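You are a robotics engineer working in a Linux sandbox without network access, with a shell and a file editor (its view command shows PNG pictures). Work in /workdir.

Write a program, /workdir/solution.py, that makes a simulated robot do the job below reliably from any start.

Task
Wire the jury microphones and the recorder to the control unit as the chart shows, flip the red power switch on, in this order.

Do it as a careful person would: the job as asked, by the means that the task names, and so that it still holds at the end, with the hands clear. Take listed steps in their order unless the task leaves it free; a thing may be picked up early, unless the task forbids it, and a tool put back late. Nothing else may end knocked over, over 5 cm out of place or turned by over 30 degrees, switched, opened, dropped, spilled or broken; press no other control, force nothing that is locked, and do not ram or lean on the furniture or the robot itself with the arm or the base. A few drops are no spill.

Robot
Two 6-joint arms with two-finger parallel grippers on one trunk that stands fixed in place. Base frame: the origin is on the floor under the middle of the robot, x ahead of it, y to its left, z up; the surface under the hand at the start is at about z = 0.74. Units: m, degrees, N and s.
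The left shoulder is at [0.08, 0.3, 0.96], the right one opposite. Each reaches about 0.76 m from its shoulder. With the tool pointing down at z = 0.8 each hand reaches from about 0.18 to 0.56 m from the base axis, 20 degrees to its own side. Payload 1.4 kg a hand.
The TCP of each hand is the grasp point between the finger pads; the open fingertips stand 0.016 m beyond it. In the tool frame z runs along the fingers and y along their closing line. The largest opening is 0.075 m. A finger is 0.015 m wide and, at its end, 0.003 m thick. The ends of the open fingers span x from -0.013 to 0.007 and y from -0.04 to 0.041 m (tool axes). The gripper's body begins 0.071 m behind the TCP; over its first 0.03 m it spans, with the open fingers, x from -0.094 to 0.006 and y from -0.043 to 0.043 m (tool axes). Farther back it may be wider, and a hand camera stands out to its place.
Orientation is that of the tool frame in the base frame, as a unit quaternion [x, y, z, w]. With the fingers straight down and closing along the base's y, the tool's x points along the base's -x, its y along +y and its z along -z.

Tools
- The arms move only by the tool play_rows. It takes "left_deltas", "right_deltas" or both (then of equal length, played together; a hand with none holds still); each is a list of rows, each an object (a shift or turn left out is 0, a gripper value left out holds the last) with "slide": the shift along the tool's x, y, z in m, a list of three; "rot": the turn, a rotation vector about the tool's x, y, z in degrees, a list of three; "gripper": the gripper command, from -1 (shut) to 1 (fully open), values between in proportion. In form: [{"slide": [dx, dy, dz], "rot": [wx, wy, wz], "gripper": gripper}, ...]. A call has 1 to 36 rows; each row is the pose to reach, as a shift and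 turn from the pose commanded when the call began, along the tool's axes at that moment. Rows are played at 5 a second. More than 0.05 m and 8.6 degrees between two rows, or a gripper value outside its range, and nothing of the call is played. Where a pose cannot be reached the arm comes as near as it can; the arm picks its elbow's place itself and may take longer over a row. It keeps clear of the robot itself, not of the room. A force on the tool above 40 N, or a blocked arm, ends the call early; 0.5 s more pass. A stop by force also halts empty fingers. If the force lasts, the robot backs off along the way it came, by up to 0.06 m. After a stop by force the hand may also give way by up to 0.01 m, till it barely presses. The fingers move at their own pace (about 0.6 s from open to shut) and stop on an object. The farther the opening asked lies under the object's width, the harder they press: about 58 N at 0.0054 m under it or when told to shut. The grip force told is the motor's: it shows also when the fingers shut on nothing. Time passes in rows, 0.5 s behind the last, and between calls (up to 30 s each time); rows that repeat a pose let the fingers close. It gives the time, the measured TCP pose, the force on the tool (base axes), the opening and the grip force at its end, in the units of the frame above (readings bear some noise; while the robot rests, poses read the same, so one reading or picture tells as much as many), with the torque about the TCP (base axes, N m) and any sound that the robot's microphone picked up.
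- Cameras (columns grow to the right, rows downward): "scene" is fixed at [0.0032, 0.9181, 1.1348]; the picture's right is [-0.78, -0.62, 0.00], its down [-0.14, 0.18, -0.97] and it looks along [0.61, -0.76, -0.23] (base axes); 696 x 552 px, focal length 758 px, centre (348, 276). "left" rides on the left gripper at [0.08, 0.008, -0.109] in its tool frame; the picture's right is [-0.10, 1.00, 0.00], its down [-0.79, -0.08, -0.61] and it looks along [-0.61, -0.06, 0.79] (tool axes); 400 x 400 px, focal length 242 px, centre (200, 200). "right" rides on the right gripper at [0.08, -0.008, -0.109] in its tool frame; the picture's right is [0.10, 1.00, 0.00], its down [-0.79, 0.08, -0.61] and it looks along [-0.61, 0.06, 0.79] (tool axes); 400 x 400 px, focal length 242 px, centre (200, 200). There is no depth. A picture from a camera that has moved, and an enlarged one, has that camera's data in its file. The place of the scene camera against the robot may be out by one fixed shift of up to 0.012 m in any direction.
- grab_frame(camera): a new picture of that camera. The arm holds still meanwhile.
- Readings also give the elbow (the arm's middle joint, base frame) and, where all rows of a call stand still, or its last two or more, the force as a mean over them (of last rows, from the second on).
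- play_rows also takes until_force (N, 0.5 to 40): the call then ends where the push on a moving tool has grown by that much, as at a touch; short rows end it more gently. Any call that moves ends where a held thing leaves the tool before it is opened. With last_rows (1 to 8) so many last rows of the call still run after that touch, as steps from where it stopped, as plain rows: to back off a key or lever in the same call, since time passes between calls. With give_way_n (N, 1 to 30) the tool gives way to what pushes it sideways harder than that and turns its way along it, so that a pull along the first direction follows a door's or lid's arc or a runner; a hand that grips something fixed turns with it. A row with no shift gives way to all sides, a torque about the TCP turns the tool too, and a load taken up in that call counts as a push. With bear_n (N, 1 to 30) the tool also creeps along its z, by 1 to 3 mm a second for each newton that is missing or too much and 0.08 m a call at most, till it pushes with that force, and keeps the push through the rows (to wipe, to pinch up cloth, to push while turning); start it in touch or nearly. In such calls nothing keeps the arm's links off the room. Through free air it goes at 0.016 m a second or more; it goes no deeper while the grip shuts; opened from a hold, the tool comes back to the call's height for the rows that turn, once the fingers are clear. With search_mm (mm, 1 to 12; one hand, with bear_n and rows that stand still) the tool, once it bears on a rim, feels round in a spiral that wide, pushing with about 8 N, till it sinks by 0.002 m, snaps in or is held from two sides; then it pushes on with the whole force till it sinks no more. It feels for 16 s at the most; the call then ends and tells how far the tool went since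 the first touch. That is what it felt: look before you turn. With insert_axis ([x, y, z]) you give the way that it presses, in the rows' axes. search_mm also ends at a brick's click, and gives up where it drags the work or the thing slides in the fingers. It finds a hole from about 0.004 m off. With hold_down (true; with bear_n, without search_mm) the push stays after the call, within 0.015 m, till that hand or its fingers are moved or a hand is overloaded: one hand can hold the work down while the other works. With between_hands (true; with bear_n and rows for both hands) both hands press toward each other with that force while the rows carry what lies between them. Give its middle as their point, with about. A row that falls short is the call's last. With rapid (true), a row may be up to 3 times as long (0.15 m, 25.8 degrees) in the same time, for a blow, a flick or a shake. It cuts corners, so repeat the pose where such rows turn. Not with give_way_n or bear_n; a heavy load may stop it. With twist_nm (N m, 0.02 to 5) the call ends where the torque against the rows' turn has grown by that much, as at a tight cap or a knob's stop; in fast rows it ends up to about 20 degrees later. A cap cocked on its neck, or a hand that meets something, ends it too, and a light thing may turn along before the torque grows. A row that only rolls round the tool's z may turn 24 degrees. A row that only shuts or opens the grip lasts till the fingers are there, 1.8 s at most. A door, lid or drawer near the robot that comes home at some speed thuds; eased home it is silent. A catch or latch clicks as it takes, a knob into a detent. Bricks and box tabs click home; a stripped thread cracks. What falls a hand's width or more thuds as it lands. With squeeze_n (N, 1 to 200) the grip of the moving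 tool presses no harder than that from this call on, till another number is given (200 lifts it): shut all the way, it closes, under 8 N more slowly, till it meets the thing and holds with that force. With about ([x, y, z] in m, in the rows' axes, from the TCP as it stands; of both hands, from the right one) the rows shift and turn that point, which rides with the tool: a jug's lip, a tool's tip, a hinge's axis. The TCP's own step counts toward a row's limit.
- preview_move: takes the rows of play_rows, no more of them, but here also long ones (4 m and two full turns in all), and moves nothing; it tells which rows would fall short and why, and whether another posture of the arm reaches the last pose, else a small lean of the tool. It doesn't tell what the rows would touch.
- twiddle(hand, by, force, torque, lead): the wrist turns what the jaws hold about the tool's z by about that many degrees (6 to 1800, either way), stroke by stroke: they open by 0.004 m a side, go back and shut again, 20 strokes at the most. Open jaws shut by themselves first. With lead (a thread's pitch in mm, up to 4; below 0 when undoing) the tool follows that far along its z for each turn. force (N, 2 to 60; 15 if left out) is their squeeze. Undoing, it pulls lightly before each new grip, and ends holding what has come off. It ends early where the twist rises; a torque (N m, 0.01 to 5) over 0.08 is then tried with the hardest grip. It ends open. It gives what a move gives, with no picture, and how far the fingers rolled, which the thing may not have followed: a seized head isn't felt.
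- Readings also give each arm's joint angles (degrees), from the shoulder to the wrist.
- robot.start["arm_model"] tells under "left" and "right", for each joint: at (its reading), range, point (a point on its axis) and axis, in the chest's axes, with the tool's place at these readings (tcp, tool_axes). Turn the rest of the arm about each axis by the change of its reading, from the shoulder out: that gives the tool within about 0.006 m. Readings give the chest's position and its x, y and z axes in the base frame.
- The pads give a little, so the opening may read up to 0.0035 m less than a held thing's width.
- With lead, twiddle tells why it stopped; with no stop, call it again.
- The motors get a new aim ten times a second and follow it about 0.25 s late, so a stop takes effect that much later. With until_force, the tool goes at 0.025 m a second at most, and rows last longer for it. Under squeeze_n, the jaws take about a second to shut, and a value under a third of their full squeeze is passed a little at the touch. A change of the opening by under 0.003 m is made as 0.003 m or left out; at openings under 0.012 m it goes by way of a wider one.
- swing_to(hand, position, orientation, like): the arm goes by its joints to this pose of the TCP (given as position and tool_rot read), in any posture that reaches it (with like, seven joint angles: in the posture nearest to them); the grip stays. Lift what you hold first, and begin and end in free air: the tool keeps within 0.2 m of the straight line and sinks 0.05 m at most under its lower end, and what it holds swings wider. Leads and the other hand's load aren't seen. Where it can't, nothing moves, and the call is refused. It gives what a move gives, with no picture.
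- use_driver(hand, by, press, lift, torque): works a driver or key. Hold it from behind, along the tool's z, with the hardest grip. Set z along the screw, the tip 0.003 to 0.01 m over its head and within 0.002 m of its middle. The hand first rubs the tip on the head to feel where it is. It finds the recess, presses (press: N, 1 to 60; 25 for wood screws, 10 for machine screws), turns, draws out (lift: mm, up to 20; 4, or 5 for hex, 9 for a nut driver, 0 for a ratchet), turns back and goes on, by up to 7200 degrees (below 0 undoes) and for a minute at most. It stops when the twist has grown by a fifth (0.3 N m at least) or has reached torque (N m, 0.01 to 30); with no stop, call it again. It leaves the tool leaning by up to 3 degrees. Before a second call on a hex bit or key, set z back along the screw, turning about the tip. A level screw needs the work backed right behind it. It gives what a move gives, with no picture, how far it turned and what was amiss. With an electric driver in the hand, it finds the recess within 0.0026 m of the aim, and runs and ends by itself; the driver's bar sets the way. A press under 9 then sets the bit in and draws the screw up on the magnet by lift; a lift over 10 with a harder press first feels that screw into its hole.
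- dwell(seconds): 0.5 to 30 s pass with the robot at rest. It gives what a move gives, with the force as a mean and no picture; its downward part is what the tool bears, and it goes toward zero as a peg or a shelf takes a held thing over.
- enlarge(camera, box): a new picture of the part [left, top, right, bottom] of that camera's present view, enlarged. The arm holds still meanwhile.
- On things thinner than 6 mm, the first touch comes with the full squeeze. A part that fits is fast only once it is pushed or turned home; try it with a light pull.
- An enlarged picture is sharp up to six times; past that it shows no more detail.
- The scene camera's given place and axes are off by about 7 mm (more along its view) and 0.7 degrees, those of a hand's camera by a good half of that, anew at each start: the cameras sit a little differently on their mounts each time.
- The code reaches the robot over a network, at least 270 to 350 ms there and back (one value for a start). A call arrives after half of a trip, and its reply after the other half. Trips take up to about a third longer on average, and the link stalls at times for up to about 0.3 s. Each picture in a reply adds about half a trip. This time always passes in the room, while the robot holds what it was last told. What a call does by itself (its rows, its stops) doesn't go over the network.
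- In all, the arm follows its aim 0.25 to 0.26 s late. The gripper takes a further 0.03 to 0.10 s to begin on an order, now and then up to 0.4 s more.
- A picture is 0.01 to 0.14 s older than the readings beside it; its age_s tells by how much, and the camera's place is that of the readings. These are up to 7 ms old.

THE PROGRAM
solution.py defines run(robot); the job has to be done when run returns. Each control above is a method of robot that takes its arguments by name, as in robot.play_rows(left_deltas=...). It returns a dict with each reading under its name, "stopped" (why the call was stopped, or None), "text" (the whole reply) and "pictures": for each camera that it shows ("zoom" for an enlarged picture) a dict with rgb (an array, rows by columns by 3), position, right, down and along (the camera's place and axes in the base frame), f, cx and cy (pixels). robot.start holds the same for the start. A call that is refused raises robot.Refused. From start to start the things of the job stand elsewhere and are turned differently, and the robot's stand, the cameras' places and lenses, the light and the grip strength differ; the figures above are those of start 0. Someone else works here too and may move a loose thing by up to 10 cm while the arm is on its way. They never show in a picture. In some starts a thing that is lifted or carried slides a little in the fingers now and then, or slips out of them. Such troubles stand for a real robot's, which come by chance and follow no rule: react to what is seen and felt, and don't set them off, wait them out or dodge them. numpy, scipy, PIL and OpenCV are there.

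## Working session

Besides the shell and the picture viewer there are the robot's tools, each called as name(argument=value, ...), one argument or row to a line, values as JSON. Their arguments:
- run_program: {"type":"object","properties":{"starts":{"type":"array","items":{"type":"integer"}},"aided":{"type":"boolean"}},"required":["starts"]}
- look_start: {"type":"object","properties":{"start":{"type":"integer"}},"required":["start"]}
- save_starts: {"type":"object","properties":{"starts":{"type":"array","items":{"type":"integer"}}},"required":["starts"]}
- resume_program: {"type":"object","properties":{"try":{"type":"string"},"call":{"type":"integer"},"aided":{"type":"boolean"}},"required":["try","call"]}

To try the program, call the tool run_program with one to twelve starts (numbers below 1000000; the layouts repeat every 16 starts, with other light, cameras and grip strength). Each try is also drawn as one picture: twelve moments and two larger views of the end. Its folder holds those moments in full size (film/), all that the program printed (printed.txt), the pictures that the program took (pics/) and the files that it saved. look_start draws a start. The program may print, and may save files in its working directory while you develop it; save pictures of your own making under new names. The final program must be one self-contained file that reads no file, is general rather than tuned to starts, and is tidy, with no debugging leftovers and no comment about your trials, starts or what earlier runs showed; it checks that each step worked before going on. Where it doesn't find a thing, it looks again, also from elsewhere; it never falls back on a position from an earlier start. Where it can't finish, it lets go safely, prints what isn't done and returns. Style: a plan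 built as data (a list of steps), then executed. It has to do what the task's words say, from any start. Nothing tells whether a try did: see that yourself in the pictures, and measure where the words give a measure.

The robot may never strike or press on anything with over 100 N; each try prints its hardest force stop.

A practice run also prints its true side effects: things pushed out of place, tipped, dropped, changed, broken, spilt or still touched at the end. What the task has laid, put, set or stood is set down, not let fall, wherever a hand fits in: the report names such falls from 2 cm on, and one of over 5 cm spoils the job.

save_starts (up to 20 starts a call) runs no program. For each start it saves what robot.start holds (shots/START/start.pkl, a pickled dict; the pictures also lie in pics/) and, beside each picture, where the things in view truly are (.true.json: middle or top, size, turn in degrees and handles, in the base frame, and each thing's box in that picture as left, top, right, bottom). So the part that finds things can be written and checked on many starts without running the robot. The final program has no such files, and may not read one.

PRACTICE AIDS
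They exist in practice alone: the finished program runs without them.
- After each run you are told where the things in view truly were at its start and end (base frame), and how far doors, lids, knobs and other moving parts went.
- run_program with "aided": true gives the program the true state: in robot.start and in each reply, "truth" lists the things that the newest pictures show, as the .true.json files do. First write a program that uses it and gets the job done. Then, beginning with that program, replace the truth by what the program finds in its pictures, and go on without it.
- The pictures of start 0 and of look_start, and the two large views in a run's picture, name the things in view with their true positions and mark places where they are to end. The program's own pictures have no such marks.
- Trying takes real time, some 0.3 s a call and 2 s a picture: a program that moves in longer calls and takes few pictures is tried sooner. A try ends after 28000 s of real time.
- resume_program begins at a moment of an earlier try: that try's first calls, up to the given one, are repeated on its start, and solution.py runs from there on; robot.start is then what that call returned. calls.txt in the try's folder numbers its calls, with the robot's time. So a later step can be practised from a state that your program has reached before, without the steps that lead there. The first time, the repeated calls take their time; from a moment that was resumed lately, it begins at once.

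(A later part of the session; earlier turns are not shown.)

```bash
cd /workdir && cat src/p6* src/p8*
```

```text
# -------------------------------------------------------------------- grasps

GRASP_TILT = 30
GRASP_BACK = 25 * MM  # from the front of a plug's body to the fingertips' rear corner
CARRY_HEIGHT = TABLE + 45 * MM
PINCH_GAP = 15 * MM
AIMS = np.array([(0, 0), (0, 1.8), (0, -1.8), (1.8, 0), (-1.8, 0)]) * MM  # sideways and upward of a socket as seen


def hand_points(arm, gap):
    """Points all over the fingers, the gripper's body and the camera, in the tool frame."""
    shares = np.linspace(0, 1, 4)[:, None, None]
    fingers = [(part[:4] + shares * (part[4:] - part[:4])).reshape(-1, 3) for part in hand_parts(gap)]
    camera = arm.mount.apply(np.array(list(itertools.product((-16, 16), (-16, 16), (-26, 4)))) * MM)
    return np.vstack(fingers + [camera])


@dataclass
class Grasp:
    """A way to take a plug. held is the plug's pose in the tool frame once the pads have squared it up."""
    arm: Arm
    kind: PlugKind
    tool: Pose
    rise: np.ndarray
    gap: float
    held: Pose
    run_in: float = 0.0  # how far ahead of the grasp the fingers come down, to slide in beneath a crossing cable
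    run_out: float = 0.0  # how far the plug is drawn back before it is lifted

    @property
    def heading(self):
        return level_pose(0, 0, 0, np.radians(hand_numbers(self.tool)[4])).R[:, 0]

    @property
    def start(self):
        return self.tool.shifted(self.run_in * self.heading)

    def tool_for(self, plug_pose):
        return plug_pose @ self.held.inverse()

    def resting(self, plug_pose):
        """The tool's pose for laying the plug down below this pose, with room for the fingers to open."""
        tool = self.tool_for(plug_pose)
        points = np.vstack([plug_pose.apply(self.kind.body), tool.apply(hand_points(self.arm, self.kind.width + 10 * MM))])
        return tool.shifted(UP * (TABLE + 2.5 * MM - points[:, 2].min()))

    @property
    def plug(self):
        return self.arm.tool @ self.held


def make_grasp(arm, plug, tilt, twist, lean, gap, floor):
    """The grasp with the hand at these angles to the plug, and its lower fingertip this high over the table."""
    backward = abs(twist) > 90
    tool = hand_pose(0, 0, 0, tilt, np.degrees(wrap(plug.pose.yaw + np.radians(twist))), lean)
    squared = Pose(tool.R @ hand_pose(0, 0, 0, tilt).R.T, plug.middle)
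    height = TABLE + floor + (gap / 2 + 2 * MM) * abs(np.sin(np.radians(lean)))
    depth = min(5.5 * MM, plug.middle[2] - height)
    corner = squared.apply([plug.kind.length / 2 - GRASP_BACK, 0, -depth])
    tool = tool.shifted(corner - tool.apply(FINGERTIP))
    lying = (squared @ level_pose(0, 0, 0, np.pi * backward)).advanced(*-plug.kind.middle)
    return Grasp(arm, plug.kind, tool, squared.R[:, 2], gap, tool.inverse() @ lying)


def lanes(corner, heading, along, across):
    """A grid of points on either side of a line through this corner, as [side, along, across]."""
    frame = level_pose(*corner, np.arctan2(heading[1], heading[0]))
    return frame.apply([[[(x, side * y, 0) for y in across] for x in along] for side in (-1, 1)])


def clutter(picture, plug, grasp):
    """The share of the table under the closing fingers that cables cover, and whether another plug is in their way."""
    own = hull_of(picture, plug.pose.apply(np.vstack([plug.kind.body, plug.kind.relief])))[1]
    corner = grasp.tool.apply(FINGERTIP)
    margin = 2 * MM * picture.scale(corner)
    across = np.linspace(plug.kind.width / 2 + 3 * MM, grasp.gap / 2 + 3 * MM, 6)
    shares = []
    for name, height, run in (("is lead", 4 * MM, 0), ("is plug", 9 * MM, grasp.run_in)):
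        along = np.arange(min(run, 0) - 6 * MM, max(run, 0) + 11 * MM, 2 * MM)
        pixels = picture.project(lanes([*corner[:2], TABLE + height], grasp.heading, along, across)).reshape(-1, 2)
        apart = [cv2.pointPolygonTest(own, tuple(map(float, pixel)), True) < -margin for pixel in pixels]
        shares.append(picture.read(name, pixels) * apart)
    return shares[0].mean(), shares[1].sum() > 2


def crossings(picture, plug):
    """The places along a plug's axis where another cable comes up to it; none unless it does so on both sides."""
    along = np.arange(-plug.kind.tail - 4 * MM, plug.kind.tip + 12 * MM, 1.5 * MM)
    across = plug.kind.width / 2 + np.array([5, 7, 9]) * MM
    points = lanes(plug.pose.p + UP * 6 * MM, plug.pose.R[:, 0], along, across)
    cable = picture.sample("is lead", points) > picture.sample("is plug", points) + 0.5
    hits = ndimage.maximum_filter1d(cable, 3, axis=1).all(2)
    return along[hits.any(0) & hits.any(1).all()]


def cable_grips(picture, plug, in_open):
    """Places to pinch a plug's cable, as (cost, point, heading toward the plug): in the clear, beyond what crosses it."""
    *_, (_, paths, _) = follow_cable(picture, plug, in_open, 0.11)
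    points = on_table(paths[0, 1:])
    headings = -unit(np.gradient(points, axis=0))
    beside = [picture.sample("is lead", lanes(point, heading, np.arange(-12, 13, 2) * MM, np.arange(6, 13, 2) * MM))
              for point, heading in zip(points, headings)]
    crossed = np.array([sides.max((1, 2)).min() > 0.5 for sides in beside]) & (np.arange(len(points)) < 11)
    shown = ndimage.uniform_filter1d(picture.sample("is " + plug.kind.colour, points), 3)
    return [(k / 5 + 40 * beside[k].mean() + 3 * crossed[k:].any(), points[k], headings[k])
            for k in range(2, len(points) - 1) if shown[k] > 0.8]


def trailed(middle, grip, shift):
    """Where a plug ends up when its cable is drawn from this point by this shift."""
    leash = np.linalg.norm(middle - grip)
    for share in np.linspace(0, 1, 12):
        middle = grip + share * shift + leash * unit(middle - grip - share * shift)
    return middle


def overhead(point, heading, lead=0.0):
    """Poses from which a hand's camera looks steeply down on a point, the steepest first."""
    frame = level_pose(*point, np.radians(heading))
    return [hand_pose(*frame.apply([lead + ahead, 0, 0.09]), tilt, heading) for ahead, tilt in ((0.03, 0), (0.01, 10), (-0.02, 20))]


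class Push:
    """Pushes a held plug along its axis with a chosen force, by leading the soft joints."""

    # What the wrist gives, for each newton, beyond what the readings show.
    GIVE_BACK, GIVE_DOWN, GIVE_PITCH = 0.25 * MM, 0.15 * MM, 0.14
    # Small motions that free a stuck plug: sideways and upward in mm, pitch and yaw in degrees.
    STILL = [(0, 0, 0, 0)]
    SEEKING = np.array([(4, 0, 0, 0), (0, 2, 0, 0), (-4, 0, 0, 0), (0, -2, 0, 0)] + STILL)
    ROCKING = [[(0, 0, -2.5, 0), (0, 0, 2.5, 0)] + STILL, [(0, 0, 0, 5), (0, 0, 0, -5)] + STILL]

    def __init__(self, grasp):
        self.grasp, self.arm = grasp, grasp.arm
        self.force = 0.0
        self.slack = self.arm.slack
        self.arm.clicked = False

    def bear(self, aim, motions):
        """Push toward this pose of the plug. Gives how far the plug has stayed behind it, or None after a stop."""
        load = self.arm.yielding(self.grasp.plug.p, self.force * aim.R[:, 0]) @ self.slack
        commands = []
        for sideways, upward, pitch, yaw in motions:
            rocked = Pose(turn(np.radians([0, pitch - self.GIVE_PITCH * self.force, yaw])),
                          np.array([0, sideways * MM, upward * MM + self.GIVE_DOWN * self.force]))
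            commands += [self.arm.as_read(self.grasp.tool_for(aim @ rocked)) @ load] * min(2, len(motions))
        if self.arm.steer(*commands, stride=8 * MM):
            return -aim.inverse().apply(self.grasp.plug.p)[0]
        return None

    def feed(self, mouth):
        """Bring the tip into the socket with little force. Gives whether it went in."""
        pauses = 0
        for _ in range(32):
            ahead, *aside = mouth.inverse().apply(self.grasp.plug.p)
            depth = self.grasp.kind.tip + ahead - self.GIVE_BACK * self.force
            if depth > 6 * MM:
                return True
            if self.force > 5.5:
                break
            pause = -7 * MM < depth < -2 * MM and np.hypot(*aside) > 0.8 * MM and not self.force and pauses < 6
            pauses += pause
            motions = self.SEEKING * max(1, 0.55 * self.force - 0.8) if self.force > 3 else self.STILL
            lag = self.bear(mouth.advanced(x=ahead + 4 * MM * (not pause)), motions)
            if lag is None:
                break
            if depth < -6 * MM or pause:
                self.slack = self.slack.toward(self.arm.slack, 0.5)
            else:
                self.force = max(0.0, self.force + 0.2 * lag / MM)
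        return False

    def press(self, height):
        """Press harder and harder, going along with the box if it slides, until the plug clicks or the force is spent."""
        start, spent = self.grasp.plug, 0
        for stroke in range(70):
            plug = self.grasp.plug
            if self.arm.clicked or spent > 3 or start.inverse().apply(plug.p)[0] > self.grasp.kind.tip + 0.12:
                return
            aim = level_pose(*plug.p[:2], height, plug.yaw).advanced(x=2 * MM)
            lag = self.bear(aim, self.ROCKING[stroke % 2] if self.force > 10 else self.STILL)
            if lag is None:
                return
            if lag > -2 * MM:
                limit = self.arm.strongest(plug.p, aim.R[:, 0])
                spent += self.force >= limit - 0.5
                self.force = min(limit, self.force + 1.5)

    def relax(self):
        if not self.force:
            return
        eased = self.arm.read_tool.shifted(-self.GIVE_BACK * self.force * self.grasp.plug.R[:, 0])
        self.arm.steer(eased @ self.slack, stride=15 * MM)
        self.force = 0.0
        self.arm.steer(self.arm.read_tool)

    def is_stuck(self):
        """Whether the socket holds the plug against a pull that is too light to drag the box."""
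        self.relax()
        start = self.grasp.plug
        self.arm.steer(self.arm.command.shifted(-11 * MM * start.R[:, 0]), stride=5 * MM)
        followed = -start.inverse().apply(self.grasp.plug.p)[0]
        self.arm.steer(self.arm.read_tool)
        return followed < 5 * MM


# -------------------------------------------------------------------- switch

KNOB = np.array([35, 0, 67]) * MM  # the middle of its travel, in the control unit's frame
KNOB_SIZE = np.array([16, 12, 18]) * MM
KNOB_TRAVEL = 14 * MM


def sight_knob(picture, box):
    """The pose of the switch's knob and whether it stands at ON, the right end of its dark plate; None if unseen."""
    knob = box.advanced(*KNOB)
    count, _, sizes, centres = cv2.connectedComponentsWithStats(picture.channel("is red").astype(np.uint8))
    for blob in range(1, count):
        middle = picture.on_plane(centres[blob], knob.p[2])
        area = sizes[blob, cv2.CC_STAT_AREA] / picture.scale(middle) ** 2
        if np.linalg.norm(middle - knob.p) < 30 * MM and 150 * MM ** 2 < area < 480 * MM ** 2:
            beside = lanes(middle - UP * KNOB_SIZE[2] / 2, box.R[:, 0], np.arange(-6, 3) * MM, np.arange(16, 29, 0.5) * MM)
            shades = picture.sample("grey", beside).mean(1) + 1
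            right, left = (shades[:, 5:] / shades[:, :-5]).max(1)
            if max(left, right) > 1.3 * min(left, right):
                return Pose(box.R, middle), left > right
    return None


# ---------------------------------------------------------------------- plan

LEADS = [
    ("red", ("recorder", "IN"), ("control", "REC")),
    ("blue", ("microphone 2", "OUT"), ("microphone 3", "IN")),
    ("blue", ("microphone 1", "OUT"), ("microphone 2", "IN")),
    ("blue", ("control", "MICS"), ("microphone 1", "IN")),
]

PLAN = [
    ("calibrate the left hand", Job.calibrate_hand, ("left",)),
    ("find the recorder and the control unit", Job.find_boxes, ("left", ["recorder", "control"])),
    ("calibrate the right hand", Job.calibrate_hand, ("right",)),
    ("find the microphones", Job.find_boxes, ("right", ["microphone 1", "microphone 2", "microphone 3"])),
    ("measure from the right", Job.measure_boxes, ("right", ["microphone 3", "microphone 2", "microphone 1"])),
    ("measure from the left", Job.measure_boxes, ("left", ["recorder", "control", "microphone 1"])),
    *[(f"join {' '.join(left)} to {' '.join(right)}", Job.connect, (colour, left, right)) for colour, left, right in LEADS],
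    ("check the wiring", Job.check_wiring, ()),
    ("flip the power switch on", Job.switch_on, ()),
]


def run(robot):
    job = Job(robot)
    for number, (title, step, arguments) in enumerate(PLAN):
        try:
            step(job, *arguments)
        except (Trouble, robot.Refused) as trouble:
            print(f"Could not {title}: {trouble}")
            print("Not done: " + "; ".join(title for title, *_ in PLAN[number:]))
            job.let_go()
            break
    job.park()
```

```bash
cd /workdir && sed -n 1,330p src/p7*
```

```text
# ----------------------------------------------------------------------- job

class Job:
    def __init__(self, robot):
        self.arms = {side: Arm(robot, side) for side in ("left", "right")}
        self.room = Room(self.arms)
        self.home = set()
        self.pairs = {}
        self.maps = []
        self.mate = None
        self.anchor = None
        self.grasp = None
        self.busy = None
        self.setbacks = self.regrips = 0
        self.dice = np.random.default_rng(0)

    def use(self, arm):
        """Give one arm the table; the other waits at its own side."""
        if self.busy not in (None, arm):
            self.park()
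        self.busy = arm
        return arm

    def park(self):
        self.busy.travel(hand_pose(0.30, 0.36 * self.busy.sign, 0.95, 15))
        self.busy = None

    def arm_for(self, point):
        return self.use(self.arms["left" if point[1] > -0.02 else "right"])

    # ---- survey

    def calibrate_hand(self, side):
        arm = self.use(self.arms[side])
        for x, y, z in ((0.33, 0.3, 0.885), (0.28, 0.36, 0.86), (0.36, 0.2, 0.87), (0.3, 0.1, 0.87)):
            arm.travel(hand_pose(x, y * arm.sign, z, 0), gap=OPEN)
            mount = fit_fingers(Picture(arm.zoom([100, 80, 300, 280]), arm))
            if mount is not None:
                arm.mount = mount
                return
        raise Trouble(f"the {side} camera doesn't show its fingertips")

    def find_boxes(self, side, names):
        """Find these boxes, which stand in this order from left to right."""
        arm = self.use(self.arms[side])
        sighted = {BOXES[name]: [] for name in names}
        for x, y, yaw in ((0.36, 0.22, 0), (0.36, 0.36, 0), (0.36, 0.08, 0), (0.3, 0.28, 10), (0.3, 0.14, -10)):
            arm.travel(hand_pose(x, y * arm.sign, 0.92, 36, yaw * arm.sign), gap=0)
            picture = arm.wide_picture()
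            for kind, found in sighted.items():
                found += [(score, np.mean(list(sockets.values()), axis=0)[1], picture, sockets)
                          for score, sockets in sight_boxes(picture, kind)[:4] if score > kind.least_score]
            rows = [row for row in itertools.product(*(sighted[BOXES[name]] for name in names))
                    if all(0.11 < left[1] - right[1] < 0.27 for left, right in zip(row, row[1:]))]
            if rows:
                row = dict(zip(names, max(rows, key=lambda row: sum(box[0] for box in row))))
                for source in dict.fromkeys(box[2] for box in row.values()):
                    self.room.introduce(source, {name: box[3] for name, box in row.items() if box[2] is source})
            if self.room.known.issuperset(names):
                return
        raise Trouble("not found: " + ", ".join(name for name in names if name not in self.room.known))

    def measure_boxes(self, side, names):
        """Look at these boxes from close by; that also calibrates the arm."""
        arm = self.use(self.arms[side])
        for name in names:
            self.view_box(arm, name)

    def view_box(self, arm, name):
        """Measure a box by its free sockets, wherever it has got to."""
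        x, y, _ = self.room.box(name).p
        views = [hand_pose(x - back, y + offset, 0.87, 40, yaw)
                 for back, offset, yaw in ((0.12, 0, 0), (0.12, 0.04, -15), (0.12, -0.04, 15), (0.2, 0, 0), (0.16, 0, 0))]
        for attempt, _ in enumerate(arm.visit(views, 0)):
            picture = arm.wide_picture()
            seen = self.room.observe([picture], reach=20 * MM)
            if any(box == name for box, _ in seen) or attempt and self.room.find_again(picture, name):
                return
        raise Trouble(f"the {name} isn't where it was")

    def sight_leads(self, kind):
        """The loose plugs of this kind, and the pictures that show them."""
        expected = sum(colour == kind.colour for colour, *_ in LEADS) * 2 - list(self.room.plugged.values()).count(kind)
        plugs, pictures = [], []
        for back, y, z in ((0.255, 0.18, 1.0), (0.21, 0.06, 0.95), (0.25, 0.32, 0.96)):
            for arm in sorted(self.arms.values(), key=lambda arm: arm is not self.busy):
                views = [hand_pose(self.room.front_line() - back, y * arm.sign, z, tilt) for tilt in (12, 18, 24)]
                for _ in itertools.islice(self.use(arm).visit(views, 0), 1):
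                    pictures.append(arm.wide_picture())
                    plugs += sight_plugs(pictures[-1], kind, self.room.in_open)
            plugs = distinct_plugs(plugs)
            if sum(plug.score > 0.7 for plug in plugs) >= expected:
                break
        return plugs[:expected or None], pictures

    def pair_plugs(self, kind, fixed=None):
        """Pair the loose plugs into leads; fixed is the seated end of a lead whose other end is loose."""
        plugs, self.maps = self.sight_leads(kind)
        for plug in plugs:
            plug.anchor = find_anchor(self.maps, plug, self.room)
        plugs += [fixed] * (fixed is not None)
        costs = np.zeros((len(plugs), len(plugs)))
        if len(plugs) > 2:
            traced = np.min([[trace_cable(picture, plug, plugs, self.room.in_open) for plug in plugs]
                             for picture in self.maps], axis=0)
            for (i, one), (j, other) in itertools.combinations(enumerate(plugs), 2):
                costs[i, j] = min(30, traced[i, j], traced[j, i]) + min(15, self.unlikeness(one, other, fixed))
        best = min(pairings(list(range(len(plugs)))), key=lambda pairs: sum(costs[pair] for pair in pairs))
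        pairs = [(plugs[i], plugs[j]) for i, j in best]
        if fixed is None:
            self.pairs[kind] = pairs
        return pairs

    def unlikeness(self, one, other, fixed):
        """How badly two plugs fit to being one lead, going by how they lie and by the last pairing."""
        def strayed(plug, earlier):
            return (np.linalg.norm(plug.middle - earlier.middle) / (20 * MM)) ** 2

        if other is fixed:
            return min(5, strayed(one, self.mate))
        earlier = [order for pair in self.pairs.get(one.kind, []) for order in (pair, pair[::-1])]
        return min([side_by_side(one, other)] + [strayed(one, a) + strayed(other, b) + 2 for a, b in earlier])

    # ---- wiring

    def connect(self, colour, left, right):
        """Join two sockets with a lead."""
        kind = PLUGS[colour]
        self.setbacks = self.regrips = 0
        for _ in range(20):
            filled = [socket for socket in (left, right) if socket in self.room.plugged]
            unsure = [socket for socket in filled if socket not in self.home]
            try:
                for name, _ in (left, right) * (self.setbacks > 0):
                    if self.room.free_sockets(name):
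                        self.room.loosen(name, 5 * MM, 0.05)
                        self.view_box(self.arm_for(self.room.box(name).p), name)
                if unsure:
                    self.press_again(unsure[0])
                elif not filled:
                    self.plug_in(*self.first_end(kind, left, right))
                elif len(filled) == 1:
                    self.plug_in(*self.second_end(kind, filled[0], left, right))
                else:
                    return
            except Trouble as trouble:
                print(f"{' '.join(left)} to {' '.join(right)}: {trouble}; trying again")
                self.setbacks += 1
                self.let_go()
        raise Trouble("too many tries")

    def first_end(self, kind, left, right):
        """Choose the lead for two sockets, and the plug to begin with. Gives that plug and its socket.

        A pinned lead serves the socket next to where it is pinned. Otherwise the lead farthest right and in front
        is taken, so that the cable stays uncrossed and the other plug free.
        """
        def rank(pair):
            homes = [self.room.nearest_socket(plug.anchor, kind.colour) for plug in pair if plug.anchor is not None]
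            claim = sum(-1 if home in (left, right) else home not in self.room.plugged for home in homes)
            return claim + sum(plug.pose.apply([-0.04, 0, 0]) @ [0.5, 1, 0] for plug in pair)

        pairs = self.pair_plugs(kind)
        if not pairs:
            raise Trouble(f"no {kind.colour} lead in sight")
        one, other = min(pairs, key=rank)
        if one.pose.inverse().apply(other.middle)[1] > other.pose.inverse().apply(one.middle)[1]:
            one, other = other, one
        options = [(one, left, other), (other, right, one)]
        if self.room.socket(*left).p[1] - other.middle[1] < one.middle[1] - self.room.socket(*right).p[1]:
            options.reverse()
        for short, long in ((one, other), (other, one)):
            if short.anchor is not None and long.anchor is None:
                near, far = sorted((left, right), key=lambda socket: abs(self.room.socket(*socket).p[1] - short.anchor[1]))
                options = [(long, far, short), (short, near, long)]
        options.sort(key=lambda option: self.room.overshadows(option[1], option[2].middle))
        plug, socket, self.mate = options[self.setbacks // 4 % 2]
        return plug, socket

    def second_end(self, kind, done, left, right):
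        fixed = Plug(kind, self.room.socket(*done), 1.0)
        for plug, other in self.pair_plugs(kind, fixed):
            if other is fixed and plug is not fixed:
                self.mate = plug
                return plug, right if done == left else left
        raise Trouble("the lead's loose end isn't in sight")

    def plug_in(self, plug, socket):
        if self.room.beneath(plug.pose.apply([plug.kind.tip, 0, 0])):
            self.room.plugged[self.room.nearest_socket(plug.pose.p, plug.kind.colour)] = plug.kind
            raise Trouble("that plug is in a socket already")
        self.anchor = plug.anchor
        grasp = self.pick(plug, socket) if self.setbacks % 4 != 2 or plug.anchor is not None else None
        if grasp is None:
            self.tug(plug)
            raise Trouble("the plug had to be drawn into the open")
        if not self.fit_to_insert(grasp, socket):
            self.set_down(grasp, plug, socket)
            self.regrips += 1
            if self.regrips > 2:
                raise Trouble("the plug keeps turning back")
            return
        mouth = self.line_up(grasp, socket)
        for sideways, upward in AIMS:
            grasp.arm.approach(grasp.tool_for(mouth.advanced(-grasp.kind.tip - 21 * MM)))
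            mouth = self.sight_socket(grasp, socket, mouth.p) or mouth
            aim, push = mouth.advanced(0, sideways, upward), Push(grasp)
            if push.feed(aim) or push.is_stuck():
                push.press(aim.p[2])
                if self.end_push(push, socket):
                    return
            self.room.loosen(socket[0], 3 * MM, 0.02)
            grasp.arm.move(grasp.tool_for(mouth.advanced(-grasp.kind.tip - self.leeway)), stride=10 * MM)
        raise Trouble("the plug doesn't go in")

    @property
    def leeway(self):
        """How far a carried plug keeps from the boxes; less where its cable is pinned."""
        return 42 * MM if self.anchor is None else 27 * MM

    def end_push(self, push, socket):
        """Ease off, and leave the plug if the socket has taken it. Gives whether it has."""
        arm, name = push.arm, socket[0]
        if not (arm.clicked or push.is_stuck()):
            self.room.plugged.pop(socket, None)
            return False
        push.relax()
        if arm.clicked:
            self.home.add(socket)
        self.room.follow(*socket, push.grasp.plug)
        self.room.plugged[socket] = push.grasp.kind
        self.setbacks = self.regrips = 0
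        self.release()
        if self.room.free_sockets(name):
            self.view_box(arm, name)
        return True

    def view_plugged(self, arm, socket):
        """The plug in this socket as seen from above, or None if it isn't there."""
        kind = self.room.plugged[socket]
        plug = Plug(kind, self.room.socket(*socket), 1.0)
        views = [hand_pose(*plug.middle + [-back, 0, 0.085], tilt, yaw)
                 for back, tilt, yaw in ((0.01, 18, 0), (0.03, 25, 15), (0.03, 25, -15), (0.07, 35, 0))]
        for _ in arm.visit(views, 0.05):
            picture = arm.close_picture(plug.middle, 0.11)
            pose = slide_outline(picture, kind, plug.pose, 25 * MM)[1]
            pose, agreed = fit_plug([picture], kind, pose, np.r_[10 * MM, 10 * MM, 4 * MM, np.radians([4, 3, 8])])
            if agreed > 0.5 and pose.p[2] > TABLE + 18 * MM:
                return Plug(kind, pose, agreed)
        return None

    def press_again(self, socket):
        """Take a fresh, flatter grip on a plug that hasn't clicked, and push it home."""
        arm = self.arm_for(self.room.socket(*socket).p)
        plug = self.view_plugged(arm, socket)
        if plug is None:
            del self.room.plugged[socket]
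            raise Trouble("the plug has fallen out")
        mouth = self.room.socket(*socket)
        plug.pose = level_pose(*plug.pose.p[:2], mouth.p[2], plug.pose.yaw)
        grasps = [make_grasp(arm, plug, tilt, 0, 0, plug.kind.width + 12 * MM, 0) for tilt in (48, 40, GRASP_TILT)]
        self.take(next((grasp for grasp in grasps if arm.reaches(grasp.tool)), grasps[-1]), plug)
        push = Push(self.grasp)
        push.press(mouth.p[2])
        if not self.end_push(push, socket):
            raise Trouble("the plug has come out")

    def fit_to_insert(self, grasp, socket):
        tool = grasp.tool_for(self.room.socket(*socket))
        points = tool.apply(hand_points(grasp.arm, grasp.kind.width))
        return (self.room.clearance(points) > 3 * MM and points[:, 2].min() > TABLE + 12 * MM
                and abs(hand_numbers(tool)[4]) < 45 and grasp.arm.reaches(tool)
                and grasp.arm.reaches(tool.shifted([-0.07, 0, 0.02])))

    def whim(self):
        """A random cost that lets other options have their chance after setbacks."""
        return self.dice.random() * min(self.setbacks, 3)

    def choose_grasp(self, plug, socket, arms, picture=None):
        """The handiest grasp that keeps clear of the boxes and, with a picture, of other leads; None if there is none."""
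        options = []
        for arm, tilt, twist, cant in itertools.product(
                arms, (GRASP_TILT, 15, 0), (0, -10, 10, -20, 20, 180, 165, 195), (0, -9, 9, -20, 20)):
            cost = ((GRASP_TILT - tilt) / 15 + min(abs(twist), abs(twist - 180)) / 8 + (cant / 9) ** 2 + self.whim()
                    + max(10 * (tilt < GRASP_TILT), 16 * (abs(twist) > 90)) - 3 * arm.sign * self.room.socket(*socket).p[1])
            roll = np.clip(plug.roll, -35, 35) * (abs(plug.roll) > 6)
            options.append((cost, arm, tilt, twist, cant + (roll if abs(twist) < 90 else -roll)))
        crossed = crossings(picture, plug) if picture else []
        best, least = None, np.inf
        for cost, arm, tilt, twist, lean in sorted(options, key=lambda option: option[0]):
            if cost >= least:
                break
            grasp = make_grasp(arm, plug, tilt, twist, lean, plug.kind.width + 14 * MM, 1.5 * MM)
            turned = plug.pose.nudged(np.r_[0, 0, 0, 0, 0, -np.clip(plug.pose.yaw, -0.8, 0.8)])
            if not (arm.reaches(grasp.tool) and arm.reaches(grasp.tool_for(turned))):
                continue
            if tilt == GRASP_TILT and abs(twist) < 90 and not self.fit_to_insert(grasp, socket):
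                cost += 10
            for play, floor in itertools.product(np.array([14, 10, 7]) * MM, (1.5 * MM, 5 * MM)):
                sweep = plug.kind.length * abs(np.sin(np.radians(twist))) / 2
                grasp = make_grasp(arm, plug, tilt, twist, lean, plug.kind.width + play + sweep, floor)
                extra = self.grasp_cost(grasp, plug, socket, picture, crossed, floor > 2 * MM)
                total = cost + extra + (14 * MM - play) / (7 * MM) + self.whim()
                if total < least:
                    best, least = grasp, total
        return best

    def grasp_cost(self, grasp, plug, socket, picture, crossed, high):
        """How tight a grasp is among the things around. Where a cable crosses the plug, this also sets its run-in."""
        runs = [(0.0, 0.0, 4 * (len(crossed) > 0))]
        if len(crossed) and grasp.heading @ plug.pose.R[:, 0] > 0:
            onward = plug.pose.inverse().apply(self.room.socket(*socket).advanced(-0.07).p)[0] > -0.03
            runs += [(max(0.0, crossed.max() + GRASP_BACK + 22 * MM), 0.0, 2 * (not onward)),
                     (min(0.0, crossed.min() + GRASP_BACK - 22 * MM), plug.kind.tip + 10 * MM - crossed.min(), 2 * onward)]
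        points = grasp.tool.apply(hand_points(grasp.arm, grasp.gap))
        for grasp.run_in, grasp.run_out, cost in sorted(runs, key=lambda run: run[2]):
            shifts = np.outer([0, grasp.run_in / 2, grasp.run_in, -grasp.run_out], grasp.heading)
            room = self.room.clearance((points + shifts[:, None]).reshape(-1, 3))
            covered, blocked = clutter(picture, plug, grasp) if picture else (0, False)
            if room > 1.5 * MM and not blocked and abs(grasp.run_in * grasp.heading @ plug.pose.R[:, 1]) < 3 * MM:
                return cost + 4 * max(0, 1 - room / (8 * MM)) + (2 + 5 * covered if high else min(60 * covered, 8))
        return np.inf

    def measure_plug(self, plug, picture, reach):
        """Fit a plug to a close picture. Unless it was clearly raised, it is expected to lie level on the table."""
        pose, kind = plug.pose, plug.kind
        if plug.middle[2] < TABLE + kind.height / 2 + 4 * MM:
            level = level_pose(*plug.middle[:2], TABLE + kind.height / 2, pose.yaw)
```

```bash
cd /workdir && sed -n 331,620p src/p7*; cat dev/wrap.py
```

```text
            pose = Pose(level.R @ turn([np.radians(plug.roll), 0, 0]), level.p).advanced(*-kind.middle)
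        if reach:
            pose = slide_outline(picture, kind, pose, reach)[1]
        pose, agreed = fit_plug([picture], kind, pose, np.r_[10 * MM, 10 * MM, 2 * MM, np.radians([8, 4, 15])])
        if agreed < 0.5:
            raise Trouble("the plug isn't where it was")
        return Plug(kind, pose, agreed)

    def pick(self, plug, socket):
        """Take a loose plug. Gives the grasp, or None if the fingers have no room there."""
        grasp = self.choose_grasp(plug, socket, self.arms.values())
        if grasp is None:
            return None
        arm = self.use(grasp.arm)
        views = overhead(plug.middle, hand_numbers(grasp.tool)[4])
        arm.travel(next(filter(arm.reaches, views), raised(grasp.tool, TRAVEL_HEIGHT)), gap=0.05)
        above = arm.close_picture(plug.middle, 0.12)
        above.mark_plugs(plug.middle)
        plug = self.measure_plug(plug, above, 20 * MM)
        grasp = self.choose_grasp(plug, socket, [arm], above)
        if grasp:
            self.take(grasp, plug)
        return grasp

    def take(self, grasp, plug):
        """Go down to a plug, look once more, and close the fingers on it."""
        arm, hover = grasp.arm, grasp.rise * (0.034 if grasp.run_in else 0.022)
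        arm.move(grasp.tool.shifted(grasp.rise * 0.07), grasp.tool.shifted(hover), gap=grasp.gap, stride=18 * MM)
        nearer = self.measure_plug(plug, arm.close_picture(plug.middle, 0.07), 0)
        shift = nearer.middle - plug.middle
        if np.linalg.norm(shift) > 14 * MM:
            raise Trouble("the plug has moved")
        grasp.tool = grasp.tool.shifted(shift * [1, 1, 0])
        if grasp.run_in:
            arm.approach(grasp.start.shifted(hover), grasp.start.shifted(grasp.rise * 0.016))
        arm.land(grasp.start, grasp.tool)
        if arm.tool.p[2] - grasp.tool.p[2] > 6 * MM:
            raise Trouble("something lies under the fingers")
        self.grasp = grasp
        grasp.held = grasp.held.shifted((arm.tool.inverse() @ grasp.tool).p * [1, 0, 1])
        arm.set_fingers(0)
        try:
            if not -2.2 * MM < arm.gap - plug.kind.width < 1.2 * MM:
                raise Trouble(f"the fingers closed to {arm.gap / MM:.1f} mm")
            self.measure_held(grasp)
        except Trouble:
            self.release()
            raise
        if grasp.run_out:
            arm.haul(arm.tool.shifted(UP * 4 * MM - grasp.run_out * grasp.heading))

    def tug(self, plug):
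        """Pinch the cable behind a plug that is hard to get at, and draw the plug into the open."""
        spot = plug.pose.apply([-0.06, 0, 0])
        arm, yaw = self.arm_for(spot), np.degrees(plug.pose.yaw)
        views = [view for heading in (yaw, yaw / 2, 0) for view in overhead(spot, heading, -0.015)]
        for _ in itertools.islice(arm.visit(views, 0.05), 2):
            picture = arm.close_picture(spot, 0.2)
            seen = self.measure_plug(plug, picture, 20 * MM)
            pinches = sorted(self.pinches(arm, picture, seen), key=lambda pinch: pinch[0])
            pinch = next((pinch for pinch in pinches if arm.reaches(pinch[1])), None)
            if pinch:
                break
        else:
            raise Trouble("no way to get at the plug or its cable")
        _, tool, point, heading = pinch
        shift = self.way_out(arm, tool, seen.middle, point, heading)
        arm.move(tool.shifted(UP * 0.07), tool.shifted(UP * 0.02), gap=PINCH_GAP)
        arm.land(tool.shifted(-UP * (2 * MM + abs(tool.R[2, 1]) * PINCH_GAP / 2)))
        arm.set_fingers(0)
        try:
            if not 0.4 * MM < arm.gap < 6 * MM:
                raise Trouble("the fingers missed the cable")
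            arm.haul(tool.shifted(UP * 0.008 + shift / 6), tool.shifted(UP * 0.012 + shift))
        finally:
            arm.set_fingers(PINCH_GAP)

    def pinches(self, arm, picture, plug):
        """Hand poses that pinch this plug's cable clear of the boxes, as (cost, pose, point, heading)."""
        for (cost, point, heading), tilt, lean, way in itertools.product(
                cable_grips(picture, plug, self.room.in_open), (8, 22), (0, -18, 18), (1, -1)):
            tool = hand_pose(0, 0, 0, tilt, np.degrees(np.arctan2(way * heading[1], way * heading[0])), lean)
            tool = tool.shifted(point - 4 * MM * way * heading - tool.apply(FINGERTIP))
            points = tool.apply(hand_points(arm, PINCH_GAP))
            sink = points[:, 2].min() - TABLE - 0.3 * MM
            if self.room.clearance(points - UP * sink) > 3 * MM:
                yield cost + tilt / 15 + abs(lean) / 6 + self.whim(), tool.shifted(-UP * sink), point, heading

    def way_out(self, arm, tool, middle, point, heading):
        """How to shift a pinched cable so that its plug comes to lie clear of the boxes and their cables."""
        options = []
        points = tool.apply(hand_points(arm, PINCH_GAP))
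        for angle, length in itertools.product(np.radians(np.arange(-100, 101, 20)), (0.05, 0.075, 0.1)):
            shift = -length * turn(UP * angle) @ heading
            end = trailed(middle, point, shift)
            free = min(self.room.clearance(points + share * shift) for share in (0.3, 0.6, 1))
            if free > 3 * MM and arm.reaches(tool.shifted(shift)):
                cables = [self.room.socket(*socket).inverse().apply(end)[1] for socket in self.room.plugged]
                off_band = [abs(self.room.front_line() - 0.125 - x) for x in (end[0], (point + shift)[0] + 0.02)]
                options.append((np.clip(1 - np.abs(cables) / 0.05, 0, 1).sum() * 4 + (max(off_band) / 0.05) ** 2
                                + abs(angle) / 2 + 10 * length + self.whim() / 2, shift))
        if not options:
            raise Trouble("no room to draw the plug out")
        return min(options, key=lambda option: option[0])[1]

    def measure_held(self, grasp):
        """Measure how the plug sits in the fingers. Gives the picture."""
        if grasp.arm.gap < grasp.kind.width - 5 * MM:
            raise Trouble("the plug has slipped out")
        picture = grasp.arm.close_picture(grasp.plug.p, 0.075)
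        held, agreed = fit_held(picture, grasp.kind, grasp.held)
        if agreed < 0.45:
            raise Trouble("the plug isn't square in the fingers")
        grasp.held = held
        return picture

    def bring(self, grasp, target):
        """Carry the plug low over the table to this pose."""
        start = grasp.plug
        lifted = start.shifted(grasp.rise * 0.02) if start.p[2] < TABLE + 25 * MM else start
        line = self.room.front_line(*sorted((start.p[1], target.p[1]))) - grasp.kind.tip - self.leeway
        ends = [raised(level_pose(min(pose.p[0], line), *pose.p[1:], pose.yaw), CARRY_HEIGHT) for pose in (lifted, target)]
        grasp.arm.haul(*map(grasp.tool_for, (lifted, *ends, target)))

    def sight_socket(self, grasp, socket, expected, search=False):
        """Measure the held plug and its socket. Gives the socket's pose as this view has it, or None if it is hidden."""
        picture = self.measure_held(grasp)
        if abs(grasp.plug.inverse().apply(expected)[1]) > 20 * MM:
            picture = grasp.arm.close_picture(expected, 0.13)
        picture.cover((picture.tool @ grasp.held).apply(grasp.kind.metal))
        if search:
            self.room.loosen(socket[0], 12 * MM, 0.1)
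            seen = self.room.observe([picture], [socket[0]], reach=26 * MM, depths=np.arange(12, -40, -12) * MM)
        else:
            self.room.loosen(socket[0], 1 * MM, 0.005)
            seen = self.room.observe([picture], [socket[0]], reach=14 * MM)
        return grasp.arm.tool @ picture.tool.inverse() @ self.room.socket(*socket) if socket in seen else None

    def line_up(self, grasp, socket):
        """Bring the plug before its socket, by way of a place beside it if the fingers hide it. Gives the socket's pose."""
        back = -grasp.kind.tip - self.leeway
        for offset, height in ((0, 0), (-0.042, 0.02), (0.048, 0.02), (-0.055, 0.035)):
            mouth = self.room.socket(*socket)
            self.bring(grasp, mouth.advanced(back, offset * grasp.arm.sign, height))
            seen = self.sight_socket(grasp, socket, mouth.p, search=grasp.arm.strained or offset != 0)
            if seen and (offset or np.linalg.norm(seen.p - mouth.p) > 6 * MM):
                grasp.arm.haul(grasp.tool_for(seen.advanced(back)))
            if seen:
                return seen
        raise Trouble("the socket isn't where it was")

    def places(self, grasp, yaws, former=None):
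        """The poses in which a held plug can be laid down; first those in the clear, to which its cable bends gently."""
        kind, plug, options = grasp.kind, grasp.plug, []
        ground = lanes(np.zeros(3), [1, 0], np.arange(-kind.tail, kind.tip + 8 * MM, 3 * MM), np.arange(1.5, 23, 3) * MM)
        line, pivot = self.room.front_line(plug.p[1], plug.p[1]), [-kind.tail - 0.04, 0, 0]
        for back, aside, yaw in itertools.product(np.arange(15, 200, 15) * MM, np.arange(-120, 121, 20) * MM, yaws):
            place = level_pose(line - back, plug.p[1] + aside, TABLE + kind.height / 2, yaw)
            points, tail = place.apply(ground.reshape(-1, 3)), place.apply([-kind.tail, 0, 0])
            covered = np.max([picture.sample("is lead", points) for picture in self.maps], axis=0)
            if former is not None:
                covered *= np.abs(former.pose.inverse().apply(points)[:, 1]) > kind.width / 2 + 5 * MM
            cost = 30 * covered.mean() + np.linalg.norm(place.apply(pivot) - plug.apply(pivot)) / 0.05 + 1.5 * abs(yaw)
            cost += max(0, back - 0.16) / 0.02
            if self.anchor is not None:
                cost += max(0, np.linalg.norm(tail - self.anchor) + 0.02 - LEASH) / (8 * MM)
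            options.append((cost, place))
        for _, place in sorted(options, key=lambda option: option[0]):
            tool = grasp.resting(place)
            if (self.room.clearance(place.apply(np.vstack([kind.metal, kind.relief]))) > 14 * MM
                    and self.room.clearance(tool.apply(hand_points(grasp.arm, kind.width + 10 * MM))) > 4 * MM
                    and grasp.arm.reaches(tool)):
                yield place

    def is_handy(self, plug, socket):
        """Whether a plug that lies so can be taken and inserted with one grip."""
        grasps = [make_grasp(arm, plug, GRASP_TILT, 0, 0, plug.kind.width + 14 * MM, 1.5 * MM) for arm in self.arms.values()]
        return any(self.room.clearance(grasp.tool.apply(hand_points(grasp.arm, grasp.gap))) > 8 * MM
                   and grasp.arm.reaches(grasp.tool) and self.fit_to_insert(grasp, socket) for grasp in grasps)

    def set_down(self, grasp, former, socket):
        """Lay the plug down where it can be taken in the right way, or else as near to that as the wrist turns."""
        yaw = grasp.plug.yaw
        yaws = np.sign(yaw) * np.arange(0, max(abs(yaw) - 0.3, 0.1), np.radians(15))
        places = list(itertools.islice(self.places(grasp, yaws, former), 40))
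        if not places:
            raise Trouble("no room to lay the plug down")
        place = next((place for place in places if self.is_handy(Plug(grasp.kind, place, 1.0), socket)),
                     min(places, key=lambda place: abs(place.yaw)))
        self.lay(grasp, place)

    def lay(self, grasp, place):
        start = grasp.plug
        lifted = start.shifted(grasp.rise * max(0, TABLE + 26 * MM - start.p[2]))
        grasp.arm.haul(grasp.tool_for(lifted), grasp.tool_for(raised(place, TABLE + 26 * MM)))
        grasp.arm.land(grasp.resting(place))
        self.release()

    def release(self):
        self.grasp.arm.set_fingers(self.grasp.kind.width + 10 * MM)
        self.grasp = None
        self.withdraw()

    def withdraw(self):
        """Lift the open hand straight away from the table."""
        arm = self.busy
        if arm and arm.tool.p[2] < TRAVEL_HEIGHT - 0.02:
            arm.command = arm.read_tool
            arm.steer(arm.read_tool.shifted([-0.004, 0, 0.02]), raised(arm.read_tool.shifted([-0.02, 0, 0]), TRAVEL_HEIGHT),
                      stride=12 * MM)

    def let_go(self):
        """Lay down whatever is held, and lift the hand clear."""
        grasp = self.grasp
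        if grasp is None:
            return self.withdraw()
        arm, plug = grasp.arm, grasp.plug
        arm.command = arm.read_tool
        if plug.p[2] > TABLE + 14 * MM and arm.gap > 3 * MM:
            line = self.room.front_line(plug.p[1], plug.p[1]) - grasp.kind.tip - 0.02
            back = level_pose(min(plug.p[0], line), *plug.p[1:], plug.yaw)
            arm.steer(arm.as_read(grasp.tool_for(back)), stride=10 * MM)
            place = next(self.places(grasp, [plug.yaw]), back)
            above, rest = grasp.tool_for(raised(place, plug.p[2])), grasp.resting(place)
            if arm.steer(arm.as_read(above), arm.as_read(rest.shifted(UP * 8 * MM)), stride=10 * MM):
                arm.steer(arm.as_read(rest), stride=2 * MM)
        self.release()

    def check_wiring(self):
        """Make sure that no plug lies loose; put back any that has come out."""
        for _ in range(3):
            if not any(plug.score > 0.65 for kind in PLUGS.values() for plug in self.sight_leads(kind)[0]):
                return
            for socket in sorted(self.room.plugged, key=lambda socket: self.room.socket(*socket).p[1]):
                if self.view_plugged(self.arm_for(self.room.socket(*socket).p), socket) is None:
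                    print(f"{' '.join(socket)} is empty")
                    del self.room.plugged[socket]
                    self.home.discard(socket)
            if len(self.home) == 2 * len(LEADS):
                return
            for lead in LEADS:
                self.connect(*lead)
        raise Trouble("plugs keep coming out")

    # ---- switch

    def view_switch(self, arm):
        box = self.room.box("control")
        views = [hand_pose(*box.apply(KNOB + [-back, offset, 0.08]), tilt, np.degrees(box.yaw))
                 for back, offset, tilt in ((0, 0, 18), (0.02, 0.02, 25), (0.02, -0.02, 25), (0.04, 0, 32))]
        for _ in arm.visit(views, OPEN):
            seen = sight_knob(arm.close_picture(box.apply(KNOB), 0.12), box)
            if seen:
                return seen
        raise Trouble("the switch isn't in sight")

    def switch_on(self):
        """Grip the knob and slide it to ON, bearing down on it so that the unit stays put."""
        arm = self.arm_for(self.room.box("control").p)
        for attempt in range(4):
            knob, on = self.view_switch(arm)
            if on:
                return
            tools = [hand_pose(*knob.apply([-5 * MM, 0, 14 * MM]), tilt, np.degrees(knob.yaw)) for tilt in (20, 26, 32)]
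            tool = next(filter(arm.reaches, tools), tools[-1])
            arm.move(tool.shifted(UP * 0.025), gap=0.034)
            arm.approach(tool)
            arm.set_fingers(0)
            start, slack, arm.clicked = arm.read_tool, arm.slack, False
            way = -knob.R[:, 1]
            for force in np.arange(3, arm.strongest(knob.p, way), 1.5):
                slid = (arm.read_tool.p - start.p) @ way
                if slid - 0.4 * MM * force > KNOB_TRAVEL + 4 * MM or arm.gap < KNOB_SIZE[1] / 2:
                    break
                clicked = arm.clicked
                load = arm.yielding(knob.p, force * way - max(0, force - 4) * (1 + attempt / 2) * UP)
                if not arm.steer(start.shifted((slid + 2 * MM) * way) @ load @ slack, stride=10 * MM) or clicked:
                    break
            arm.steer(arm.read_tool @ slack, stride=15 * MM)
            arm.set_fingers(0.034)
            arm.move(arm.tool.shifted(UP * 0.03), stride=15 * MM)
        if not self.view_switch(arm)[1]:
            raise Trouble("the switch doesn't stay at ON")


# ---- development wrapper
import pickle, traceback, io, contextlib, zlib
np.set_printoptions(suppress=True, precision=1, linewidth=200)
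NOTES = []; TRACE = []; _STATE = {'calls': 0, 't': 0}
def _t(*a): TRACE.append('[%d %.0fs] ' % (_STATE['calls'], _STATE['t']) + ' '.join(str(x) for x in a))
class _Rec:
    def __init__(s, r):
        s._r = r; s.start = r.start; s.Refused = r.Refused; s.log = []
    def __getattr__(s, name):
        def call(**kw):
            try: out = getattr(s._r, name)(**kw)
            except s.Refused as e: _t('REFUSED', e); raise
            _STATE['calls'] += 1; _STATE['t'] = out.get('time', _STATE['t'])
            s.log.append((name, kw, out))
            odd = [l for l in out['text'].split('\n') if l.startswith(('heard', 'stopped')) or 'reach' in l or 'short' in l]
            if odd: _t('   !!', odd)
            return out
        return call
def _note(tag, pic, pts=None, **kw):
    NOTES.append(dict(tag=tag, call=_STATE['calls'], rgb=cv2.imencode('.jpg', pic.rgb.clip(0, 255).astype(np.uint8), [1, 92])[1], pts=pts, **kw))
def _pp(p): return '%s %s' % (np.round(p.p * 1000, 1), np.round(Rotation.from_matrix(p.R).as_euler('xyz', degrees=True), 1))
def _hook(owner, name, after=None, before=None):
    get = (lambda: owner[name]) if isinstance(owner, dict) else (lambda: getattr(owner, name))
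    try: f = get()
    except (KeyError, AttributeError): return
    def g(*a, **k):
        c = before(*a, **k) if before else None
        out = f(*a, **k)
        if after: after(out, *a, **k)
        return out
    if isinstance(owner, dict): owner[name] = g
    else: setattr(owner, name, g)
import sys as _sys
def _fit_after(out, pictures, kind, prior, *a, **k):
    who = _sys._getframe(2).f_code.co_name
    if who in ('sight_plugs', 'fit_held') or who.startswith('<'): return
    _note('%s %.2f' % (who[-5:], out[1]), pictures[-1], plug_outline(pictures[-1], kind, out[0])[1]); _t('  ', who, '%.2f' % out[1], _pp(out[0]), 'd', _pp(prior.inverse() @ out[0]), 'gap %.1f' % (pictures[-1].gap * 1000))
_hook(globals(), 'fit_plug', _fit_after)
def _held_after(out, pic, kind, held):
    _note('held %.2f' % out[1], pic, plug_outline(pic, kind, pic.tool @ out[0])[1]); _t('   held %.2f' % out[1], _pp(pic.tool @ out[0]), 'd', _pp(held.inverse() @ out[0]), 'gap %.1f' % (pic.gap * 1000))
_hook(globals(), 'fit_held', _held_after)
_hook(Job, 'sight_socket', lambda out, job, g, socket, expected, **k: _t('   mouth', out and np.round((out.p - expected) * 1000, 1)))
def _obs_after(out, room, pictures, *a, **k):
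    pic = pictures[0]; pts = [pic.project(room.box(n).apply(socket_edges(BOXES[n], l)[0])) for n in room.known for l in BOXES[n].sockets]
    _note('obs %d' % len(out), pic, np.vstack(pts) if pts else None)
    _t('   observe', sorted(n[0] + n[-1] + l for n, l in out), {n[0] + n[-1]: np.round(room.state[room.index[n]] * [1e3, 1e3, 57.3, 1e3, 57.3], 1).tolist() for n in {n for n, _ in out}} if len(out) < 3 else '')
_hook(Room, 'observe', _obs_after)
def _leads_after(out, job, kind, *a):
    for pic in out[1]: _note('map', pic, np.vstack([plug_outline(pic, kind, p.pose)[1] for p in out[0]]) if out[0] else None)
_hook(Job, 'sight_leads', _leads_after)
_hook(Job, 'pair_plugs', lambda out, *a, **k: _t('pairs', [['%.0f,%.0f/%.0f %.2f%s' % (*(p.middle[:2] * 1000), np.degrees(p.pose.yaw), p.score, '' if p.anchor is None else ' ANCHOR %.0f,%.0f' % tuple(p.anchor[:2] * 1000)) for p in q] for q in out]))
_hook(Job, 'choose_grasp', lambda g, job, plug, *a, **k: _t('   grasp None') if g is None else _t('   grasp', g.arm.side, np.round(hand_numbers(g.tool) * [1e3, 1e3, 1e3, 1, 1, 1]), 'gap %.0f' % (g.gap * 1000), 'plug yaw %.0f' % np.degrees(plug.pose.yaw), 'RUN %.0f %.0f' % (g.run_in * 1000, g.run_out * 1000) if g.run_in or g.run_out else ''))
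for _n in ('plug_in', 'set_down', 'let_go', 'press_again', 'line_up', 'tug', 'check_wiring', 'switch_on'): _hook(Job, _n, before=(lambda n: lambda *a, **k: _t(n, [x for x in a if isinstance(x, tuple)]))(_n))
_hook(Job, 'lay', before=lambda job, g, place: _t('   lay', _pp(place)))
def _bear_after(out, push, aim, motions):
    if not hasattr(push, 'ref'): push.ref = _sys._getframe(2).f_locals.get('mouth', aim)
    _t('      f %.1f' % push.force, _sys._getframe(2).f_code.co_name, len(motions), _pp(push.ref.inverse() @ push.grasp.plug), _STATE['force'])
_hook(Push, 'bear', _bear_after)
def _take_after(out, arm, reply): _STATE['force'] = reply[arm.side + '_force']
_hook(Arm, 'take_readings', _take_after)
_hook(Push, 'relax', before=lambda push: push.force and _t('PUSHED', push.grasp.kind.colour, push.arm.side, 'f %.1f' % push.force, 'click' if push.arm.clicked else 'NOCLICK', _pp(push.ref.inverse() @ push.grasp.plug) if hasattr(push, 'ref') else ''))
_hook(Push, 'is_stuck', lambda out, push: _t('stuck', out))
def _move_after(out, arm, *a, **k):
    if _sys._getframe(2).f_code.co_name == 'haul':
        a = np.degrees(np.linalg.norm(turn_vector(arm.slack.R)))
        if a > 2.5: _t('   strain %.1f' % a, _pp(arm.tool))
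_hook(Arm, 'move', _move_after)
def _knob_after(out, pic, box): _note('knob', pic, pic.project(out[0].apply(np.array(list(itertools.product((-.5, .5), repeat=3))) * KNOB_SIZE)) if out else None); _t('knob', out and (_pp(out[0]), out[1]))
_hook(globals(), 'sight_knob', _knob_after)
_hook(globals(), 'cable_grips', lambda out, pic, *a: (_note('grips', pic, pic.project(np.array([g[1] for g in out])) if out else None), _t('   grips', np.round([g[0] for g in out], 1))))
_hook(Job, 'way_out', lambda out, job, arm, tool, *a: _t('   pull', np.round(hand_numbers(tool) * [1e3, 1e3, 1e3, 1, 1, 1]), np.round(out * 1000)))
_print = print
def print(*a):
    _t('PRINT', *a)
    if not str(a[0]).endswith('again'): _print(*a)
_run = run
def run(robot):
    rec = _Rec(robot)
    try:
        _run(rec)
    except Exception:
        _t(traceback.format_exc()); print(traceback.format_exc()[-400:])
    finally:
        open('trace.txt', 'w').write('\n'.join(TRACE) + '\n')
        pickle.dump(dict(start=robot.start, log=rec.log, notes=NOTES), open('log.pkl', 'wb'))
```

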